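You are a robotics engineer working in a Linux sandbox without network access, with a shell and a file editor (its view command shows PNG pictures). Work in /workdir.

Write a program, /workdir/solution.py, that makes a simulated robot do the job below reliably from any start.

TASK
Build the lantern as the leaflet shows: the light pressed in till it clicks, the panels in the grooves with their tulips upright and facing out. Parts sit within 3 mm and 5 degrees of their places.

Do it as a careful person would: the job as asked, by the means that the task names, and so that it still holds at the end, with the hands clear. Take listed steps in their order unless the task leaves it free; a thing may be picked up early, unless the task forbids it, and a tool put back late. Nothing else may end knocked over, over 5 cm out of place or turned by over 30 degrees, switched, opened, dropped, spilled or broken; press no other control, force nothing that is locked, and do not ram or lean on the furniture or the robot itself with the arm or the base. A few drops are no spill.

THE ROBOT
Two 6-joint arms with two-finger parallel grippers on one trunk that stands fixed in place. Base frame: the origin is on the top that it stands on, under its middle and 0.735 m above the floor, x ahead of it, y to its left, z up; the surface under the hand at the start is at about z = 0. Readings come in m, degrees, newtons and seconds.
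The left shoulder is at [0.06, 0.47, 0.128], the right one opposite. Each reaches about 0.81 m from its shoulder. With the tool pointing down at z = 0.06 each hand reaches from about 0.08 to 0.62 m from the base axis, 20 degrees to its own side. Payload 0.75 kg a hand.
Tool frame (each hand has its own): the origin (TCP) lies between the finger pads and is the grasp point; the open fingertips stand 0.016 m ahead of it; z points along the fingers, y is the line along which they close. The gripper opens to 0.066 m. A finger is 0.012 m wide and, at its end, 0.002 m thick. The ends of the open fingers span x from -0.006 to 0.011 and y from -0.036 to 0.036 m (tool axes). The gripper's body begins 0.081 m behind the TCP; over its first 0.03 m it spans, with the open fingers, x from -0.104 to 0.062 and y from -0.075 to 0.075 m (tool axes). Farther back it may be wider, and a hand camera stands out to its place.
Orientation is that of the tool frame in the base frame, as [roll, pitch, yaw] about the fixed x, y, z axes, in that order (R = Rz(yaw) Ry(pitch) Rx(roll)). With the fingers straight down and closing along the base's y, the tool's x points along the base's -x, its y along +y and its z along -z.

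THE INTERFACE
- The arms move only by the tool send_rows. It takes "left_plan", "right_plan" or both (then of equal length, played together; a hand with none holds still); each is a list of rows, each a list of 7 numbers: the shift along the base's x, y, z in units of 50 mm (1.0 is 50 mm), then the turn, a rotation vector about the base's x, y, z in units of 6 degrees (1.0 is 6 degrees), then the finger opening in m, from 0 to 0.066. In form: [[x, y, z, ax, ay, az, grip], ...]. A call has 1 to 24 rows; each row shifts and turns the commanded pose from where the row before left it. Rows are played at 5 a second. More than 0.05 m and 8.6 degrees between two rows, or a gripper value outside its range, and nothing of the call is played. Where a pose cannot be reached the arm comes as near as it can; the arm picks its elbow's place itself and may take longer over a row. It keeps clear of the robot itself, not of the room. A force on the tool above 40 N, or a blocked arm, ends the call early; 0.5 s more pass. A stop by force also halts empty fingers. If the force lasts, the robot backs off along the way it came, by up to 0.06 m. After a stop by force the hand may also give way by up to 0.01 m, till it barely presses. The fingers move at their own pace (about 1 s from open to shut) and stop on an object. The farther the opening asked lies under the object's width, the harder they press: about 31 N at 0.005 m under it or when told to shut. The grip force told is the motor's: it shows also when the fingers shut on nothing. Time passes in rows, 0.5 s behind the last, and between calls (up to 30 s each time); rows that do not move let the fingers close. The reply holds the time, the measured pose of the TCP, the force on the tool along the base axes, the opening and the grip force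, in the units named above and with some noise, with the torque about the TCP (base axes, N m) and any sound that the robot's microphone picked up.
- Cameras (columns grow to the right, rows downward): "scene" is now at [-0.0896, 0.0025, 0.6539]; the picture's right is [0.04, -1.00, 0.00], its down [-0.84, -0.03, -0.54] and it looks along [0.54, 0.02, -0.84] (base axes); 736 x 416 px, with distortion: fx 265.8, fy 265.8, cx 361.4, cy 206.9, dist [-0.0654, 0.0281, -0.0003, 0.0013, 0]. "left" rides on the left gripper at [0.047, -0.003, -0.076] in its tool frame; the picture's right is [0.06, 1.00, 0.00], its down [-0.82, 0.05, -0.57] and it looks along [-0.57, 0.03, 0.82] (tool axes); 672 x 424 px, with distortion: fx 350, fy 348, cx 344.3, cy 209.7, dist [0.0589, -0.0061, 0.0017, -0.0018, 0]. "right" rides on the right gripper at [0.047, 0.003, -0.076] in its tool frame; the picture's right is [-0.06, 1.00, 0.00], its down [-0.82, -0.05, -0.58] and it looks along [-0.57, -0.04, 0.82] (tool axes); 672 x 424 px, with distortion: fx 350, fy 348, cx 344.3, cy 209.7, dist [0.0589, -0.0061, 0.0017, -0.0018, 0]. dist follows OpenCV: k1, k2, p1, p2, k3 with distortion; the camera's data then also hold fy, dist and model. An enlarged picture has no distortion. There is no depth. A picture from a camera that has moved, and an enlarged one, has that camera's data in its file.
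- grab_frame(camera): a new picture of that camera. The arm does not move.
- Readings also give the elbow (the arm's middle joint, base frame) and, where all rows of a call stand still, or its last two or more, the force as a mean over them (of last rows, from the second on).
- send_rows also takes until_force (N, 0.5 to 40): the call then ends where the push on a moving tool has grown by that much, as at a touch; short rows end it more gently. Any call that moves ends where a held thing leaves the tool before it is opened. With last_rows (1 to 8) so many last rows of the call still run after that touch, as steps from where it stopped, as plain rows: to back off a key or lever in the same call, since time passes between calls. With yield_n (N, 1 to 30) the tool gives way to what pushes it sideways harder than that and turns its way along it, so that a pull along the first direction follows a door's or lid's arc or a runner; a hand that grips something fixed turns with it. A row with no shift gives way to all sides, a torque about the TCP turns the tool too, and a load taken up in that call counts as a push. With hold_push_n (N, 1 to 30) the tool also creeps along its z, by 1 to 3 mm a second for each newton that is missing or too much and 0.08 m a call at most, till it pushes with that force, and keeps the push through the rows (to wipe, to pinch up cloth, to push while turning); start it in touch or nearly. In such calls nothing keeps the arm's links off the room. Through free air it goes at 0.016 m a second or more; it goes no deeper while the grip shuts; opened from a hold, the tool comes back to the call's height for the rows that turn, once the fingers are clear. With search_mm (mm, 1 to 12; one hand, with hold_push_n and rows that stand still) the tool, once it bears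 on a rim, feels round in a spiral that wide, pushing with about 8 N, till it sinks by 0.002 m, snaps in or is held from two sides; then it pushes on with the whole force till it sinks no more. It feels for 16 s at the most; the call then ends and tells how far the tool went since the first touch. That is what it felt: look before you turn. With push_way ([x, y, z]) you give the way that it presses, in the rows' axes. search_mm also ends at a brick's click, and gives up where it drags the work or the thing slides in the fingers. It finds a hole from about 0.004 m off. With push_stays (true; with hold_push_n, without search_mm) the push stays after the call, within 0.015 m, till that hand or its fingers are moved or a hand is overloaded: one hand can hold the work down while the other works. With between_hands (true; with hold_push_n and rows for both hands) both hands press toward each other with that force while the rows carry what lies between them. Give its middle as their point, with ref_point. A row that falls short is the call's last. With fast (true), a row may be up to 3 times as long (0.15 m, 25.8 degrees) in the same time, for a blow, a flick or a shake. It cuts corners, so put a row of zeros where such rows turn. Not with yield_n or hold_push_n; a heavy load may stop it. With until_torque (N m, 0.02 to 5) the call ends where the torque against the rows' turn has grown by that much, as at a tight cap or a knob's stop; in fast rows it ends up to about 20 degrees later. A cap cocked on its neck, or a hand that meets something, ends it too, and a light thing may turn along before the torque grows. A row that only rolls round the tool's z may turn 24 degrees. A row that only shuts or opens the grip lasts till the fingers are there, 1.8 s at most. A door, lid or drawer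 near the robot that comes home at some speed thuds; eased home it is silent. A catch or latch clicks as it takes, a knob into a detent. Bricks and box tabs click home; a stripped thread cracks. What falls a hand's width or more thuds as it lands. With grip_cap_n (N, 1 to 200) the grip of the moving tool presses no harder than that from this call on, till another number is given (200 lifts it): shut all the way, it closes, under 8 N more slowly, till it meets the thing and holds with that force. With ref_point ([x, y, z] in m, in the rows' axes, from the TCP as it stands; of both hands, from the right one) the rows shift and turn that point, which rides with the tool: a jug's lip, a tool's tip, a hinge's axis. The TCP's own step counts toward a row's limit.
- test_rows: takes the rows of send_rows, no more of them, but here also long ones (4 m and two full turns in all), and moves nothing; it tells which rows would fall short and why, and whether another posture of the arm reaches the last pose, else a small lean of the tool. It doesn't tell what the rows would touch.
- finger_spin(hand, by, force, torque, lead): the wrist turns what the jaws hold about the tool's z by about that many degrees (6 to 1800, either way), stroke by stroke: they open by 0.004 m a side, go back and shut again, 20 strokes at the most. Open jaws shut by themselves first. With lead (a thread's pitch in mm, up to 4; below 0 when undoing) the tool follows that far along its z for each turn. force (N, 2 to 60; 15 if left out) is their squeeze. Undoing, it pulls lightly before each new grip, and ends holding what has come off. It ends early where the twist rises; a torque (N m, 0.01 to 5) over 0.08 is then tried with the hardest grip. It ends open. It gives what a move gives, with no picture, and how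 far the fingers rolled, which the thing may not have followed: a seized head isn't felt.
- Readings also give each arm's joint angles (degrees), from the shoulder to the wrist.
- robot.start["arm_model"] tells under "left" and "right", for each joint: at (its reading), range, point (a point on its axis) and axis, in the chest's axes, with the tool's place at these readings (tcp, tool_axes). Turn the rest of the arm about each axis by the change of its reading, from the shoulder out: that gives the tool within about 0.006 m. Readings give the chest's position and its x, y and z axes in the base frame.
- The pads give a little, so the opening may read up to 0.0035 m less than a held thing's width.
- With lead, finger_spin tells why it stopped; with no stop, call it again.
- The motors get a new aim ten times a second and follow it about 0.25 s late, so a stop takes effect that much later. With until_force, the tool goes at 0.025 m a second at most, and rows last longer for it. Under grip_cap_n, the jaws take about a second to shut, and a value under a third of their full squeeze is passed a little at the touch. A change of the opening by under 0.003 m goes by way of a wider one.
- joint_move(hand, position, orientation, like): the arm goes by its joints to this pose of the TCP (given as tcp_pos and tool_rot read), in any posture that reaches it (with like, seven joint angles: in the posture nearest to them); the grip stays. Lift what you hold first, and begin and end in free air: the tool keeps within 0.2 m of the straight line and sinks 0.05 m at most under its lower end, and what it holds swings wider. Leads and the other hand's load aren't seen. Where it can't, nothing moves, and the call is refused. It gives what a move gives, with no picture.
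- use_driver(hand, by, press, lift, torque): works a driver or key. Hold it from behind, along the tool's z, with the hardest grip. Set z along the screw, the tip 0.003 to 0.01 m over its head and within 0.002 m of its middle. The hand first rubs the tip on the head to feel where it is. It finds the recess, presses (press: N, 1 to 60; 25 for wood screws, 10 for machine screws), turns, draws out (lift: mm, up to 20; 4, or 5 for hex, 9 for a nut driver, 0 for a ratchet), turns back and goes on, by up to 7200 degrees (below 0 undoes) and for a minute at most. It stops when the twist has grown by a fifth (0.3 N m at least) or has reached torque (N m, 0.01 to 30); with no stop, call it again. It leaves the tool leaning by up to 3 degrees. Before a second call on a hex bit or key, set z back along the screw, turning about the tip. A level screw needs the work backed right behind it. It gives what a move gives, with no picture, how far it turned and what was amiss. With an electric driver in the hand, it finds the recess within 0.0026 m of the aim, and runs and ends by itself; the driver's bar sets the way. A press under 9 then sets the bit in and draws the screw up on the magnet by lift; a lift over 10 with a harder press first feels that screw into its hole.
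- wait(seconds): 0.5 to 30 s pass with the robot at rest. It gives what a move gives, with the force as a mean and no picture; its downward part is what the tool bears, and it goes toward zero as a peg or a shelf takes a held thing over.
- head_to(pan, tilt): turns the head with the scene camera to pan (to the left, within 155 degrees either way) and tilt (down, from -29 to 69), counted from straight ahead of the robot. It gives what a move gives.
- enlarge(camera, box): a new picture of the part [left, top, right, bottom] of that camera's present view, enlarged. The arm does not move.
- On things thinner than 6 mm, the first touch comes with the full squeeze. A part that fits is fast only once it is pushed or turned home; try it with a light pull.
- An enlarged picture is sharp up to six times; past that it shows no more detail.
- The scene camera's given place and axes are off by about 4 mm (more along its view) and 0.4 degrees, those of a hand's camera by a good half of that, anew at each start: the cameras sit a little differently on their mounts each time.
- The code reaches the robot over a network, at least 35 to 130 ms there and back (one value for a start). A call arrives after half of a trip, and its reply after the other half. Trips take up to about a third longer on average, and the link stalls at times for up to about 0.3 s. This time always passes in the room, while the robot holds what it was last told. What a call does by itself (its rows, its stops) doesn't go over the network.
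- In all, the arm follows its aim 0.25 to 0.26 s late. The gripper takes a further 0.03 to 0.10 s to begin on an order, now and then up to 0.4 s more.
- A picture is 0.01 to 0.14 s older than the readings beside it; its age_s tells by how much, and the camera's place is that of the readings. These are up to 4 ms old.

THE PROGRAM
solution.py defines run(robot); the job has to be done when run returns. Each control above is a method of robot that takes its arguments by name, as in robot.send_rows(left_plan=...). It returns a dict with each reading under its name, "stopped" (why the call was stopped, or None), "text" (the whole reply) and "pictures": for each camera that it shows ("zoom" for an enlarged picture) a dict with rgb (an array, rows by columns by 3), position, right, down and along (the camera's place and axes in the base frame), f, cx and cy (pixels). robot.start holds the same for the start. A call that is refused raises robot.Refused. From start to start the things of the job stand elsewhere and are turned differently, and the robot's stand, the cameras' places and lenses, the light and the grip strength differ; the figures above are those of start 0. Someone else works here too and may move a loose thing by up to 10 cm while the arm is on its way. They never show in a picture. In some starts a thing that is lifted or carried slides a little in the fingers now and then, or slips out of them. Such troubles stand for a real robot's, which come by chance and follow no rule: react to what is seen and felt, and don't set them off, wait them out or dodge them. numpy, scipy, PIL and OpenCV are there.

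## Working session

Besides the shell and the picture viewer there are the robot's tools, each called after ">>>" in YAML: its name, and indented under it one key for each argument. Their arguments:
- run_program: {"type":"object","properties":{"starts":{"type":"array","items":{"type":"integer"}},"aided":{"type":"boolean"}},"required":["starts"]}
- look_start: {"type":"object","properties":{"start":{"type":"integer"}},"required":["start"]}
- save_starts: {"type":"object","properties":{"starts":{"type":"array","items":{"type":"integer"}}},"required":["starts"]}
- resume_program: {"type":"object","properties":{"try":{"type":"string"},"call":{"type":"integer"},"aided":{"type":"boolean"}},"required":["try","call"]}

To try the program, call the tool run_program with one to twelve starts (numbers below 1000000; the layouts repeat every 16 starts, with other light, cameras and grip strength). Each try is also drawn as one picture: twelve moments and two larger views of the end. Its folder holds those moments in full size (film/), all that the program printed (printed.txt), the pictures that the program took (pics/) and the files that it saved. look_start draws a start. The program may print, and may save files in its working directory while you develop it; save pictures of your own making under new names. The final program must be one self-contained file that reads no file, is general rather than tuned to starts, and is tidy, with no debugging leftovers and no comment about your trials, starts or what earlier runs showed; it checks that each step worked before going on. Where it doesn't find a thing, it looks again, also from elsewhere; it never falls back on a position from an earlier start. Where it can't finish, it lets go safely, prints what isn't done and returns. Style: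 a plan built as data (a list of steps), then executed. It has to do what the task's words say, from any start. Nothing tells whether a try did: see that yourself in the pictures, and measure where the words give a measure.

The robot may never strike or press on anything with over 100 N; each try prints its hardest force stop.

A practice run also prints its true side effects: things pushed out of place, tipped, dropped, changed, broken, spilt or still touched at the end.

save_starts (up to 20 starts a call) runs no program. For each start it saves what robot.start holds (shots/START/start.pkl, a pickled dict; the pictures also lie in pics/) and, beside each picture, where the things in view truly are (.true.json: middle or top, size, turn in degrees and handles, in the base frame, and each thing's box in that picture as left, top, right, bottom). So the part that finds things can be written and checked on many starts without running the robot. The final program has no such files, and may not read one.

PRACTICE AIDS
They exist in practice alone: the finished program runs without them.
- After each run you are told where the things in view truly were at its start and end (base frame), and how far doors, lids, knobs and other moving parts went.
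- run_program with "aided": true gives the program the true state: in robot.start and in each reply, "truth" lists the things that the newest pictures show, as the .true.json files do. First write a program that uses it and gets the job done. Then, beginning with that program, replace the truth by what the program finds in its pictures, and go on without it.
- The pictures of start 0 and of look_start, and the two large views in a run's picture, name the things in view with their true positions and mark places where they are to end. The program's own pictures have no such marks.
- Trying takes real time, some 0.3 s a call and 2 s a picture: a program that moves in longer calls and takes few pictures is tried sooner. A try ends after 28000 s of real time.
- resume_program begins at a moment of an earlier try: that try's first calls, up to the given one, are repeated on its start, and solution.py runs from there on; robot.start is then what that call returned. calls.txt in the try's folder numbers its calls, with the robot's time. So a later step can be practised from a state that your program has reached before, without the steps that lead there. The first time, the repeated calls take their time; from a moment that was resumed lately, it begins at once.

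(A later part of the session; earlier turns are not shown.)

```bash
cd /workdir && cat src/e_arm.py src/f_rig.py
```

```text
class Trouble(Exception):
    """A step did not work."""


class Calibration:
    """Learns from camera fixes how far the tool truly lies from its reading, as a smooth function of the joints."""

    def __init__(self, chain):
        self.chain, self.joints, self.features, self.errors, self.noises = chain, [], [], [], []
        self.weights = self.inverse = None

    def _features(self, joints):
        """What one standard deviation of each joint offset, sag and mounting error does to the tool."""
        tool, slope = self.chain.jacobian(joints)
        lever = (tool[:3, 3] - self.chain.shoulder) / MM
        lean = np.vstack([np.cross(np.eye(3), lever).T * np.radians(1), np.eye(3)])
        hand, fore, upper = np.hypot(*tool[:2, 2]), *np.sin(np.radians([joints[1] + joints[2], joints[1] + 11]))
        sag = np.column_stack([slope[:, 1] * (upper + 0.6 * fore), slope[:, 2] * fore,
                               slope[:, 3] * slope[2, 3] / 3.5, slope[:, 4] * slope[2, 4] / 3.5, slope[:, 2] * hand])
        own = np.kron(np.diag([1.0, 0.4]), tool[:3, :3])
        return np.hstack([slope * [1.5, 1.5, 2.0, 2.5, 2.5, 3.0], 0.5 * sag, 3.0 * np.eye(6)[:, :3], 0.4 * lean, own])

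    def _covariance(self, joints, features):
        near = np.exp(-0.5 * (((np.array(self.joints) - joints) / [25, 25, 30, 40, 40, 90]) ** 2).sum(1))
        return np.hstack([features @ other.T + share * doubt_of(1.0, tilt=0.3)
                          for other, share in zip(self.features, near)])

    def add(self, joints, error, noise):
        self.joints.append(joints)
        self.features.append(self._features(joints))
        self.errors.append(error)
        self.noises.append(noise + doubt_of(0.4, tilt=0.15))
        total = np.vstack([self._covariance(*known) for known in zip(self.joints, self.features)])
        for k, block in enumerate(self.noises):
            total[6 * k:6 * k + 6, 6 * k:6 * k + 6] += block
        self.inverse = np.linalg.inv(total)
        self.weights = self.inverse @ np.concatenate(self.errors)

    def error(self, joints):
        return self._covariance(joints, self._features(joints)) @ self.weights if self.joints else np.zeros(6)

    def doubt(self, joints):
        features = self._features(joints)
        doubt = features @ features.T + doubt_of(1.2, tilt=0.36)
        if self.joints:
            shared = self._covariance(joints, features)
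            doubt -= shared @ self.inverse @ shared.T
        return doubt


class Lag:
    """Learns how far each joint's aim has to lead it (degrees), for the weight on it and for its friction."""

    def __init__(self, chain):
        self.chain = chain
        self.weights = np.array([[0, 0.2, 0, 0], [1.55, 0.14, 0.77, 0], [1.55, 0.14, 0.77, 0],
                                 [3, 0.12, 1.5, 0], [3, 0.08, 1.5, 0], [0, 0.3, 0, 0]], float)
        self.doubts = [np.diag([slope, 0.07, 0.4 * slope, 0.1]) ** 2 for slope in (0.4, 0.4, 0.4, 3, 3, 3)]

    def _features(self, joints, way):
        tool, points, axes, _ = self.chain.links(joints)
        masses = ((2, 0.5, points[2]), (3, 0.75, (points[2] + points[4]) / 2), (6, 0.9, apply(tool, (0, 0, -0.11))))
        moment = sum(mass * np.cross(axes, centre - points)[:, 2] * (np.arange(6) < count) for count, mass, centre in masses)
        return np.column_stack([moment, way, way * np.abs(moment), np.ones(6)])

    def lead(self, joints, way):
        return (self._features(joints, way) * self.weights).sum(1)

    def learn(self, joints, way, lead, which):
        for k, features in enumerate(self._features(joints, way)):
            if which[k]:
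                self.doubts[k][3, 3] += 0.025 ** 2
                gain = self.doubts[k] @ features / (features @ self.doubts[k] @ features + 0.14 ** 2)
                self.weights[k] += gain * np.clip(lead[k] - features @ self.weights[k], -0.5, 0.5)
                self.doubts[k] -= np.outer(gain, features @ self.doubts[k])


class Arm:
    """One arm: its readings, where its tool truly is, and how it is moved."""
    OPEN = 0.066
    ELBOW = np.array(list(itertools.product((-15, 80), (-58, 58), (320,)))) * MM  # its corners on the upper arm

    def __init__(self, rig, side):
        start = rig.robot.start
        self.rig, self.side = rig, side
        self.chain = Chain(start["arm_model"][side], np.array(start["chest position"]))
        self.calibration, self.lag = Calibration(self.chain), Lag(self.chain)
        self.read(start)
        self.aim, self.grip = self.joints, self.OPEN
        self.told_mount = self.mount = inverse(self.chain.forward(self.joints)) @ View(start["pictures"][side]).told
        self.load, self.hold = None, None

    def read(self, reply):
        """Takes in a reply; the joint angles are sharpened with the finer readings of the tool and the elbow."""
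        value = {name: np.array(reply[f"{self.side}_{name}"], float)
                 for name in ("joint angles", "tcp_pos", "tool_rot", "elbow", "force", "opening")}
        joints = value["joint angles"][self.chain.moving]
        tool, slope = self.chain.jacobian(joints)
        _, points, axes, _ = self.chain.links(joints)
        elbow = np.cross(axes, points[2] - points).T * np.radians(1) / MM * [1, 1, 0, 0, 0, 0]
        told = pose(value["tcp_pos"], Rotation.from_euler("xyz", value["tool_rot"], degrees=True).as_matrix())
        weights = np.repeat([10, 20, 4, 20, 20], 3)
        misses = np.r_[gap(tool, told), (value["elbow"] - points[2]) / MM, np.zeros(6)]
        self.joints = joints + np.linalg.lstsq(np.vstack([slope, elbow, np.eye(6)]) * weights[:, None],
                                               misses * weights, rcond=None)[0]
        self.force, self.opening = value["force"], float(value["opening"])

    def tool_at(self, joints):
        return nudged(self.chain.forward(joints), self.calibration.error(joints))

    @property
    def tool(self):
        return self.tool_at(self.joints)

    def joints_for(self, target, near=None):
        """The joint readings at which the tool truly is at the target, or None."""
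        joints = self.joints if near is None else near
        for _ in range(3):
            joints = self.chain.nearest(nudged(target, -self.calibration.error(joints)), joints)
            if joints is None:
                return None
        return joints

    def line(self, joints, target, step=0.015):
        """The postures along the straight way from a posture to the target, or None where the arm can't follow."""
        start = self.tool_at(joints)
        way = gap(start, target)
        count = int(max(norm(way[:3]) * MM / step, norm(way[3:]) / 5)) + 1
        path = [joints]
        for k in range(count):
            path.append(self.joints_for(nudged(start, way * (k + 1) / count), path[-1]))
            if path[-1] is None or np.abs(path[-1] - path[-2]).max() > 25:
                return None
        return path[1:]

    def bodies(self, joints=None):
        """The hand and the links, as things that hide or are in the way."""
        joints = self.joints if joints is None else joints
        _, points, _, rotations = self.chain.links(joints)
        tool = self.tool_at(joints)
        bodies = [Body("hand", hand_shape(self.opening), tool)]
        for low, high, where in (((-30, -30, -140), (30, 30, -215), tool),
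                                 ((-28, -38, -30), (28, 38, 320), pose(points[2], rotations[2])),
                                 ((-30, -50, 0), (60, 50, 330), pose(points[1], rotations[1])),
                                 ((-55, -65, -128), (55, 65, 30), pose(points[1], rotations[0]))):
            bodies.append(Body("link", Shape(), where))
            bodies[-1].shape.solid(low, high)
        return bodies

    def play(self, path, grip=None, **options):
        """Leads the aim through the postures, one to a row; returns the last reply."""
        self.grip = self.grip if grip is None else grip
        poses = [self.chain.forward(joints) for joints in [self.aim, *path]]
        rows = []
        for a, b in zip(poses, poses[1:]):
            step = gap(a, b)
            parts = int(max(norm(step[:3]) / 45, norm(step[3:]) / 8)) + 1
            rows += [[*(step / parts / [50, 50, 50, 6, 6, 6]).tolist(), float(self.grip)]] * parts
        for first in range(0, len(rows), 24):
            reply = self.rig.call("send_rows", **{f"{self.side}_plan": rows[first:first + 24]}, **options)
            if reply["stopped"]:
                self.aim = self.joints
                return reply
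        self.aim = self.joints if "hold_push_n" in options else path[-1]
        return reply

    def wake(self, shift):
        """Shifts the tool by its joints, after which its aim is known exactly."""
        told = shifted(self.chain.forward(self.joints), shift)
        self.aim = self.chain.nearest(told, self.joints)
        like = np.zeros(7)
        like[self.chain.moving] = self.aim
        self.rig.call("joint_move", hand=self.side, position=told[:3, 3].tolist(), like=like.tolist(),
                      orientation=Rotation.from_matrix(told[:3, :3]).as_euler("xyz", degrees=True).tolist())

    def follow(self, path, grip=None, touching=False, **options):
        """Leads the joints through the postures; in free air it then takes the strain off them."""
        way, aims, first = np.zeros(6), [], self.joints
        for last, joints in zip([first, *path], path):
            way = np.clip(0.9 * way + (joints - last) / 0.08, -1, 1)
            aims.append(joints + self.lag.lead(joints, way))
        rest = [] if touching else [aims[-1], path[-1] + self.lag.lead(path[-1], way * [0.2, 0.2, 0.2, 1, 1, 1])]
        reply = self.play(aims + rest, grip, **options)
        if reply["stopped"] and not touching:
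            raise Trouble(f"the {self.side} arm was stopped: {reply['stopped']}")
        if not touching:
            moved = way * (self.joints - [first, *path][max(0, len(path) - 5)])
            self.lag.learn(self.joints, way, aims[-1] - self.joints, (moved > 0.5) | (np.arange(6) > 2))
        return reply

    def path_to(self, target, step=0.015):
        path = self.line(self.joints, target, step)
        if path is None:
            raise Trouble(f"the {self.side} arm can't reach {np.round(target[:3, 3], 3)}")
        return path

    def glide(self, path, grip=None):
        """Follows the postures through free air, slowing down at the end."""
        before = [self.joints, *path][-2]
        self.follow([*path[:-1], before + 0.65 * (path[-1] - before), path[-1]], grip)

    def move(self, target, step=0.015, grip=None):
        self.glide(self.path_to(target, step), grip)

    def solve(self, joints, target, point, free, leeway):
        """The change of the free joints that best takes a point (tool axes) to the target, and what is left over,
        joint scatter included; leeway says how much each of the six misses (mm, degrees) matters."""
        tool, offset = self.tool_at(joints), pose(point)
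        slope = self.chain.jacobian(joints)[1]
        slope[:3] += np.cross(slope[3:].T, tool[:3, :3] @ point).T * np.radians(1) / MM
        slope, miss = slope[:, free] / np.array(leeway)[:, None], gap(tool @ offset, target @ offset) / leeway
        change = np.zeros(6)
        change[free] = np.linalg.lstsq(np.vstack([slope, 0.15 * np.eye(len(free))]), np.r_[miss, np.zeros(len(free))], rcond=None)[0]
        return change, norm(miss - slope @ change[free]) ** 2 + norm(0.15 * slope) ** 2

    def trim(self, target, point=(0, 0, 0), leeway=(0.8, 0.8, 1.5, 0.8, 0.8, 0.8), tries=5):
        """Corrects the pose till it is within leeway, leaving the big joints, which stick, alone where it can."""
        for _ in range(tries):
            if np.abs(gap(self.tool @ pose(point), target @ pose(point)) / leeway).max() < 1:
                return
            choices = [self.solve(self.joints, target, point, [*big, 3, 4, 5], leeway)
                       for count in range(4) for big in itertools.combinations(range(3), count)]
            change = min(choices, key=lambda choice: choice[1] - 0.5 * np.count_nonzero(np.abs(choice[0][:3]) > 0.25))[0]
            self.follow([self.joints + change])

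    def swing(self, joints, height):
        """The change of the shoulder alone that raises the tool by about this height."""
        return np.eye(6)[1] * height / MM / self.chain.jacobian(joints)[1][2, 1]

    def stab(self, target, point, depth, leeway):
        """Aims with the wrist, then lowers the point through the target with the shoulder alone."""
        landing = self.joints
        for _ in range(2):
            landing = landing + self.solve(landing, target, point, [1, 3, 4, 5], leeway)[0]
        start, end = np.where(np.arange(6) == 1, self.joints, landing), landing - self.swing(landing, depth)
        self.follow(list(np.linspace(start, end, int(abs(end[1] - start[1]) / 0.3) + 2)), touching=True)

    def set_grip(self, opening, **options):
        self.play([self.aim] * 2, opening, **options)


# ---------------------------------------------------------------- the robot in its room
def distance(points, body):
    """How far each point lies outside the body."""
    local = apply(inverse(body.where), points)[:, None]
    beyond = np.maximum(body.shape.solids[:, 0] - local, local - body.shape.solids[:, 1])
    return (np.linalg.norm(np.maximum(beyond, 0), axis=2) + np.minimum(beyond.max(2), 0)).min(1)


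class Rig:
    """Both arms, the cameras, and the things as far as they are known."""

    def __init__(self, robot):
        self.robot, self.things, self.heard = robot, [], ""
        self.arms = [Arm(self, "left"), Arm(self, "right")]
        self.lenses = {name: View(picture) for name, picture in robot.start["pictures"].items()}
        self.head = Body("scene camera", where=self.lenses["scene"].told, doubt=doubt_of(5, 7, 0.45))
        mast = Shape()
        mast.solid((-90, -45, 0), (60, 45, 60))
        mast.solid((-150, -30, 0), (35, 30, 500))
        self.fixtures = [Body("mast", mast, pose())]

    def call(self, control, **arguments):
        reply = getattr(self.robot, control)(**arguments)
        self.heard += "".join(line for line in reply["text"].splitlines() if line.startswith("heard"))
        for arm in self.arms:
            arm.read(reply)
            if arm.load:
                arm.load.where = arm.tool @ arm.hold
        return reply

    def other(self, arm):
        return self.arms[1 - self.arms.index(arm)]

    # pictures
    def turn_head(self, pan, tilt):
        error = inverse(self.lenses["scene"].told) @ self.head.where
        self.call("head_to", pan=pan, tilt=tilt)
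        self.call("wait", seconds=0.5)
        self.lenses["scene"] = View(self.robot.grab_frame(camera="scene")["pictures"]["scene"])
        self.head.where = self.lenses["scene"].told @ error

    def window(self, camera, place, points):
        """The part of a camera's picture that shows the points, or None if that is most of it."""
        lens = self.lenses[camera]
        pixels = np.clip(lens.pixels_of(apply(inverse(place), points)), 0, lens.size)
        half = lens.size / 2 * max(1 / 6, (np.ptp(pixels, axis=0) / lens.size).max())
        middle = np.clip((pixels.min(0) + pixels.max(0)) / 2, half, lens.size - half)
        return np.r_[middle - half, middle + half].round().astype(int).tolist() if half[0] < 0.36 * lens.size[0] else None

    def _picture(self, camera, place, points):
        box = None if points is None else self.window(camera, place, points)
        if box:
            return self.robot.enlarge(camera=camera, box=box)["pictures"]["zoom"]
        return self.robot.grab_frame(camera=camera)["pictures"][camera]

    def scene_view(self, points):
        return View(self._picture("scene", self.head.where, points), self.head,
                    blockers=[body for arm in self.arms for body in arm.bodies()])

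    def hand_view(self, arm, points=None, carrier=None):
        """A view from the arm's camera; the carrier is its hand, shared by views from one standpoint."""
        if carrier is None:
            carrier = Body(arm.side, hand_shape(arm.opening), arm.tool, arm.calibration.doubt(arm.joints))
        picture = self._picture(arm.side, carrier.where @ arm.mount, points)
        return View(picture, carrier, arm.mount, [carrier, *self.other(arm).bodies()])

    # moving without touching
    def clearance(self, arm, path, opening=None, load=None, spare=(), enough=0.03, alone=False):
        """The least distance, along the postures, from the arm and its load (a shape and its hold) to all else."""
        skin = hand_shape(arm.opening if opening is None else opening).skin()
        if load:
            skin = np.vstack([skin, apply(load[1], load[0].skin())])
        obstacles = [body for body in self.things + self.fixtures if body not in spare and body is not arm.load]
        obstacles += [] if alone else self.other(arm).bodies()
        spans = [apply(body.where, body.shape.corners()) for body in obstacles]
        error, least = arm.calibration.error(path[len(path) // 2]), enough
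        for joints in path:
            told, points, _, rotations = arm.chain.links(joints)
            tool = nudged(told, error if len(path) < 8 else arm.calibration.error(joints))
            hand = np.vstack([apply(tool, skin), apply(pose(points[1], rotations[1]), Arm.ELBOW)])
            links = np.vstack([np.linspace(points[2], points[4], 14), np.linspace(points[4], apply(tool, (0, 0, -0.15)), 3)])
            cloud, radii = np.vstack([hand, links]), np.r_[np.zeros(len(hand)), np.full(len(links), 0.04)]
            from_base = np.linalg.norm(hand[:, :2] - points[0, :2], axis=1) - np.where(hand[:, 2] < 0.045, 0.105, 0.07)
            least = min(least, np.maximum(from_base, hand[:, 2] - 0.17).min(), (cloud[:, 2] - radii).min() + 0.008)
            low, high = cloud.min(0) - 0.04 - enough, cloud.max(0) + 0.04 + enough
            for body, span in zip(obstacles, spans):
                if (span.max(0) > low).all() and (span.min(0) < high).all():
                    near = ((cloud > span.min(0) - enough - radii[:, None]) & (cloud < span.max(0) + enough + radii[:, None])).all(1)
                    if near.any():
                        least = min(least, (distance(cloud[near], body) - radii[near]).min())
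        return least

    def route(self, arm, goal):
        """Postures that lead the arm to the goal posture clear of everything, or None."""
        load = (arm.load.shape, arm.hold) if arm.load else None
        need = min(0.015, 0.8 * self.clearance(arm, [arm.joints], load=load), 0.8 * self.clearance(arm, [goal], load=load))
        need = min(need, need / 0.8) - 0.001

        def leg(a, b):
            count = int((np.abs(b - a) / [2.5, 3, 3, 5, 5, 7]).max()) + 1
            path = [a + (b - a) * (k + 1) / count for k in range(count)]
            return path if self.clearance(arm, path, load=load, enough=0.016) >= need else None

        def lifted(joints, height):
            tool = arm.chain.forward(joints)
            inward = unit((arm.chain.shoulder - tool[:3, 3]) * [1, 1, 0])
            for pull in (0.0, 0.03, 0.06, 0.1, 0.15, -0.05):
                found = arm.chain.nearest(shifted(tool, UP * max(0.0, height - tool[2, 3]) + pull * inward), joints, 2.0)
                if found is not None and np.abs(found - joints).max() < 70:
                    return found
            return joints

        random = np.random.default_rng(1)
        plans = [[]] + [vias for height in (0.22, 0.27, 0.32, 0.37) for vias in (
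            [lifted(arm.joints, height)], [lifted(goal, height)], [lifted(arm.joints, height), lifted(goal, height)])]
        plans += [[np.clip(lifted(end, 0.3) + random.normal(size=6) * 10, *(arm.chain.range + [4, -4]).T)
                   for end in (arm.joints, goal)] for _ in range(25)]
        for vias in plans:
            path = []
            for a, b in zip([arm.joints, *vias], [*vias, goal]):
                part = leg(a, b)
                if part is None:
                    break
                path += part
            else:
                return path
        return None

    def travel(self, arm, goal, grip=None):
        if np.abs(goal - arm.joints).max() > 1.0 or grip not in (None, arm.grip):
            path = self.route(arm, goal)
            if path is None:
                raise Trouble(f"the {arm.side} arm has no free way")
            arm.glide(path, grip)

    def park(self, arm):
        self.travel(arm, np.array([5.0, -22.0, 85.0, 0.0, 105.0, 0.0]), None if arm.load else Arm.OPEN)


def around(point, radius, height=None):
    """The corners of a box about a point."""
    height = radius if height is None else height
    return point + np.array(list(itertools.product((-radius, radius), (-radius, radius), (-height, height))))


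def extent(body, margin=0.0):
    corners = body.shape.corners()
    return apply(body.where, corners + margin * np.sign(corners - corners.mean(0)))
```

```bash
cd /workdir && cat src/g_eyes.py
```

```text
# ---------------------------------------------------------------- knowing where things are
class Kind:
    """How one kind of thing lies about: the height of its origin (mm), its yaws, and its telling patch of colour."""

    def __init__(self, shape, level, yaws, doubt, least, patch=None):
        self.shape, self.level, self.yaws, self.doubt = shape, level * MM, yaws, doubt
        self.least, self.patch = least, patch

    def suits(self, view, body):
        """Whether the body has its telling colour, as far as the view shows it."""
        if self.patch is None:
            return True
        rise, radius, colour, least = self.patch
        points = apply(body.where, [(x, y, rise) for x, y in square(0.55 * radius) + square(0.3 * radius)])
        shown = view.shows(points)
        return not shown.all() or np.median(colour(tone(view.colours(view.project(points))))) > least


SEEN = 0.55  # the score from which a fitted shape counts as seen
KINDS = {
    "leaflet": Kind(leaflet_shape(), 0, range(-12, 13, 3), doubt_of(8, 3, 0.3, 2), 0.35),
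    "plinth": Kind(plinth_shape(), PLINTH_TOP, range(-45, 45, 5), doubt_of(5, 5, 0.3, 3), 0.7),
    "post board": Kind(post_board_shape(True), 0, range(-21, 22, 3), doubt_of(6, 5, 0.3, 2), 0.55),
    "panel board": Kind(panel_board_shape(True), 0, range(-21, 22, 3), doubt_of(6, 5, 0.3, 2), 0.55),
    "frame": Kind(frame_shape(), RAIL_TOP, range(-45, 45, 5), doubt_of(5, 5, 2, 3), 0.7),
    "light": Kind(light_shape(), 5, [0], doubt_of(4, 4, 8, 0), 0.7, (19 * MM, 25 * MM, paleness, 2.0)),
    "lid": Kind(lid_shape(), 14, range(-45, 45, 10), doubt_of(4, 4, 5, 5), 0.65, (24 * MM, 10.5 * MM, brassiness, 0.6)),
}


class Watcher(Rig):
    """Finds the things in the pictures, and keeps their poses and the arms' calibration up to date."""

    def thing(self, name):
        return next((body for body in self.things if body.name == name), None)

    def landmarks(self):
        loads = [arm.load for arm in self.arms]
        return [body for body in self.things if body not in loads and body.name != "leaflet"
                and np.trace(body.doubt[:3, :3]) < 9]

    def seat_hand_cameras(self):
        """Finds how each hand camera sits on its gripper, from the fingertips in its picture."""
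        for arm in self.arms:
            camera = Body("camera", where=arm.told_mount, doubt=doubt_of(2.2, tilt=0.25))
            views = [View(picture, camera) for picture in (self.robot.start["pictures"][arm.side],
                                                           self._picture(arm.side, None, None))]
            fingers = Body("fingers", fingertip_shape(Arm.OPEN), np.eye(4))
            search(camera, views, [fingers])
            if Fit(views, [fingers], priors={camera: arm.told_mount}).score(camera) > 0.6:
                arm.mount = camera.where

    def seek(self, name, views, allowed=None):
        """The bodies that the views may show of this kind, best first, each with its score."""
        kind, found = KINDS[name], []
        scenery = [body for body in self.things if body.name != name]
        for view in views:
            if kind.patch:
                rise, radius, colour, _ = kind.patch
                guesses = [(strength, [pose(spot - UP * rise, yaw=yaw) for yaw in kind.yaws])
                           for spot, strength in spots(view, kind.level + rise, radius, colour, scenery, 3)]
            else:
                guesses = [(0.0, [where]) for where in candidates(view, kind.shape, kind.level, kind.yaws, scenery, allowed, 4)]
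            for strength, poses in guesses:
                bodies = [Body(name, kind.shape, where, kind.doubt) for where in poses]
                body = max(bodies, key=lambda one: search(one, views, [one], scenery, 2500 // len(poses) + 300))
                fit = Fit([still(one) for one in views], [body], scenery)
                score = fit.score(body) * min(1.0, fit.count(body) / 50)
                if score > kind.least and all(norm(body.where[:2, 3] - other.where[:2, 3]) > 0.03
                                              for other in scenery if "board" not in other.name):
                    found.append((score + strength, body))
        return sorted(found, key=lambda item: -item[0])

    def find_walls(self, view):
        """Takes the table's right and far edges for walls."""
        for yaw, along in ((-90, np.linspace(0.15, 0.6, 24)), (0, np.r_[-0.56:-0.44:12j, 0.3:0.5:12j])):
            out = np.arange(0.54, 0.9, 2 * MM)
            grid = apply(pose(yaw=yaw), np.stack(np.meshgrid(out, along, [0.0]), -1)[:, :, 0])
            wood = tone(view.colours(view.project(grid)))[..., 1:].sum(2)
            wall = Shape()
            wall.solid((out[4 + np.median(wood[:, :-8] - wood[:, 8:], axis=0).argmax()] / MM, -2000, -100), (2000, 2000, 2000))
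            self.fixtures.append(Body("wall", wall, pose(yaw=yaw)))

    def overview(self):
        return [self.scene_view(around(np.array([0.35, y, 0.03]), 0.26, 0.03)) for y in (0.17, -0.35)]

    def fix(self, arm, without=None):
        """A view from the arm's camera, placed by the landmarks in it (but for those that are left out)."""
        view = self.hand_view(arm)
        hand, marks = view.carrier, [mark for mark in self.landmarks() if mark not in (without or ())]
        best = (-1.0, None, None)
        for count in (0, 4000, 16000)[int(np.trace(hand.doubt[3:, 3:]) > 0.5):]:
            hand.where = arm.tool
            if count:
                search(hand, [view], marks, self.things, count)
            fit = Fit([view], [Body(mark.name, mark.shape, mark.where) for mark in marks], self.things, {hand: arm.tool})
            best = max(best, (fit.score(hand), hand.where, fit), key=lambda item: item[0])
            if best[0] > 0.68 or fit.count(hand) < 30:
                break
        hand.where = best[1] if best[0] > SEEN and best[2].count(hand) >= 30 else arm.tool
        if without is None:
            self.learn(arm, hand, best[2])
        return view

    @staticmethod
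    def learn(arm, hand, fit):
        """Adds to the arm's calibration what the pictures of a fit, apart from the prior, tell about its hand."""
        if fit.score(hand) > SEEN and fit.count(hand) > 50:
            known = np.linalg.inv(fit.doubt(hand))
            noise = np.linalg.inv(known - np.linalg.inv(hand.doubt) + 1e-3 * np.eye(6))
            seen = nudged(arm.tool, noise @ known @ gap(arm.tool, hand.where))
            arm.calibration.add(arm.joints, gap(arm.chain.forward(arm.joints), seen), 3 * noise)
            hand.doubt = 4 * fit.doubt(hand) + doubt_of(0.4, tilt=0.15)

    def standpoints(self, arm, point, ranges=(0.24, 0.28, 0.33), headings=(0, -20, 20, -40, 40), tilts=(15, 0, 30, -15, 45)):
        """Clear postures from which the arm's camera sees the point; headings count from the arm's own bearing."""
        away = point - arm.chain.shoulder
        bearing = np.degrees(np.arctan2(away[1], away[0]))
        load = (arm.load.shape, arm.hold) if arm.load else None
        for heading, tilt, far in itertools.product(headings, tilts, ranges):
            tool = hand_pose((0, 0, 0), bearing + heading, tilt)
            tool[:3, 3] = point - apply(tool, arm.mount[:3, 3] + far * unit([-0.39, 0, 0.92]))
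            joints = arm.joints_for(tool, np.array([0, 0, 90, 0, 60, 0]))
            if joints is not None and arm.chain.spare(joints) > 4 and self.clearance(arm, [joints], load=load) > 0.028:
                yield joints

    def level_scene_camera(self, views):
        """Sets the scene camera right by the things that lie flat on the table, and from then on trusts it."""
        flat = [self.thing(name) for name in ("plinth", "post board", "panel board")]
        priors = {body: pose([*body.where[:2, 3], KINDS[body.name].level], yaw=yaw_of(body.where)) for body in flat}
        for body in flat:
            body.doubt = doubt_of(10, 0.15, 0.05, 3)
        fit = Fit(views, flat, self.things, priors, sigmas=(4.0, 3.0, 1.8, 1.2, 0.9, 0.9))
        self.head.doubt = doubt_of(0)
        for body in flat:
            body.doubt = doubt_of(0.4, 0.15, 0.05, 0.15)

    def observe(self, targets, arms=(), focus=None, views=()):
        """Fits the targets to new pictures from the scene camera and the given arms; returns each one's score."""
        focus = np.vstack([extent(body, 0.015) for body in targets]) if focus is None else focus
        views = [*views, self.scene_view(focus)]
        priors, hands = {body: body.where for body in targets}, []
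        for arm in arms:
            views.append(self.fix(arm, targets))
            hands.append(views[-1].carrier)
            priors[hands[-1]] = arm.tool
            if self.window(arm.side, views[-1].place, focus):
                views.append(self.hand_view(arm, focus, views[-1].carrier))
        for body in targets:
            if np.trace(body.doubt) > 2:
                search(body, views, [body], self.things)
        marks = [mark if mark.name == "plinth" else Body(mark.name, mark.shape, mark.where, mark.doubt)
                 for mark in self.landmarks() if mark not in targets]
        self.views, self.fit = views, Fit(views, [*targets, *marks], self.things, priors)
        scores = [self.fit.score(body) * min(1.0, self.fit.count(body) / 40) for body in targets]
        for body, score in zip(targets, scores):
            if score > SEEN:
                body.doubt = 4 * self.fit.doubt(body) + doubt_of(0.3, tilt=0.15)
            else:
                body.where = priors[body]
        for arm, hand in zip(arms, hands):
            self.learn(arm, hand, self.fit)
        for arm in self.arms:
            if arm.load in targets:
                arm.hold = inverse(arm.tool) @ arm.load.where
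        return scores

    def look_from(self, arm, point, **choices):
        """Takes the arm to where its camera sees the point; tells whether there is such a place."""
        for joints in itertools.islice(self.standpoints(arm, point, **choices), 3):
            if self.route(arm, joints):
                self.travel(arm, joints)
                return True
        return False

    def survey(self):
        """Finds what stands on the table, and learns how the arms' readings err."""
        for arm in self.arms:
            arm.wake([-0.015, 0.05 * np.sign(arm.chain.shoulder[1]), max(0.01, 0.27 - arm.tool[2, 3])])
            self.park(arm)
        self.turn_head(0, 55)
        self.seat_hand_cameras()
        self.find_walls(self.lenses["scene"])
        left, right = self.overview()
        for name, views in (("leaflet", [self.lenses["scene"]]), ("plinth", [left, right]),
                            ("post board", [left]), ("panel board", [right])):
            found = self.seek(name, views) or self.seek(name, [self.scene_view(None), *self.overview()])
            if not found:
                raise Trouble(f"the {name} is nowhere to be seen")
            self.things.append(found[0][1])
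        plinth, post_board, panel_board = self.things[1:]
        close = [self.scene_view(extent(body, 0.01)) for body in self.things[1:]]
        self.level_scene_camera(close)
        for name, views in (("frame", close[1:2]), ("lid", [left, right]), ("light", [left, right])):
            self.adopt(name, views)
        for arm, board in zip(self.arms, (post_board, panel_board)):
            outward, views = np.sign(arm.chain.shoulder[1]), []
            for share, ranges, headings in ((0.5, (0.33, 0.3, 0.27), (30 * outward, 0)), (1.0, (0.26, 0.22, 0.3), (0, 20, -20)),
                                            (0.0, (0.33, 0.3, 0.36), (0, -20 * outward, 20 * outward))):
                point = (1 - share) * board.where[:3, 3] + share * plinth.where[:3, 3]
                if self.look_from(arm, point + (share == 0) * np.array([-0.04, 0, 0.05]), ranges=ranges, headings=headings):
                    views.append(self.fix(arm))
            self.park(arm)
            self.single_out(board, views)

    def adopt(self, name, views, arms=()):
        """Seeks a loose thing in the views and checks it in a closer look; returns it, or None."""
        self.things = [body for body in self.things if body.name != name]
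        for _, body in self.seek(name, views)[:3]:
            self.things.append(body)
            if self.observe([body], arms)[0] > KINDS[name].least and all(KINDS[name].suits(view, body) for view in views):
                return body
            self.things.remove(body)
        return None

    def single_out(self, board, views):
        """Makes each post or panel in a board's rack a thing of its own."""
        if board.name == "post board":
            board.shape = post_board_shape()
            parts = [Body("post", post_shape(), board.where @ pose(np.array([x, y, RACK_TOP]) * MM),
                          doubt_of(1, 0.3, 0.3, 1.5)) for x, y in RACK_POSTS]
        else:
            board.shape = panel_board_shape()
            parts = [Body("panel", panel_shape(), board.where @ pose(np.array([x, y, BOARD_TOP]) * MM, turn([0, 3, 0])),
                          np.diag([0.7, 1.0, 0.3, 0.2, 1.0, 0.4]) ** 2) for x, y in RACK_PANELS]
        self.things += parts
        for _ in range(2):
            self.observe(parts, views=views)
            for part in parts:
                part.where = (by_grooves if part.name == "post" else by_tulip)(part, self.views, self.things)


def face_tones(body, points, normal, views, scenery):
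    """For each view that faces these points of a body (mm; rows of points), the tones of the rows that it shows."""
    world = apply(body.where, points * MM)
    for view in views:
        sight = unit(view.place[:3, 3] - world.mean((0, 1)))
        facing = sight @ body.where[:3, :3] @ normal
        shown = view.shows(world.reshape(-1, 3) + 2 * MM * sight, scenery).reshape(world.shape[:2]).all(1)
        if facing > 0.15 and shown.sum() > 3:
            yield facing * shown.mean(), tone(view.colours(view.project(world[shown])))


def by_grooves(post, views, scenery):
    """The post's pose, turned by quarters so that its grooves lie where the pictures show dark lines."""
    strip = np.array([[(10, y, z) for y in (-6, -1.2, 0, 1.2, 6)] for z in np.linspace(12, POST - 8, 16)])
    evidence = np.zeros(4)
    for k in range(4):
        quarter = turn([0, 0, 90 * k])
        for weight, tones in face_tones(post, strip @ quarter.T, quarter[:, 0], views, scenery):
            dip = np.median(tones[:, [0, 4], 0].min(1) - tones[:, 1:4, 0].min(1))
            evidence[k] += weight * np.clip(dip / 0.08 - 1, -1, 1)
    return post.where @ pose(yaw=90 * (evidence + np.roll(evidence, -1)).argmax())


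def by_tulip(panel, views, scenery):
    """The panel's pose, turned by half if the pictures show its red face on the other side."""
    patch = np.array([[(-1.5, y, z)] for y in (-40, -30, 30, 40) for z in np.linspace(70, PANEL_HEIGHT - 6, 6)])
    evidence = 0.0
    for side in (1, -1):
        for weight, tones in face_tones(panel, patch * [side, 1, 1], [-side, 0, 0], views, scenery):
            evidence += side * weight * np.clip(np.median(tones[..., 1]) / 0.13 - 1, -1, 1)
    return panel.where @ pose(yaw=180 * (evidence < 0))


def still(view):
    """The same view with its camera held in place."""
    held = copy.copy(view)
    held.carrier = Body(view.carrier.name, where=view.carrier.where)
    return held
```

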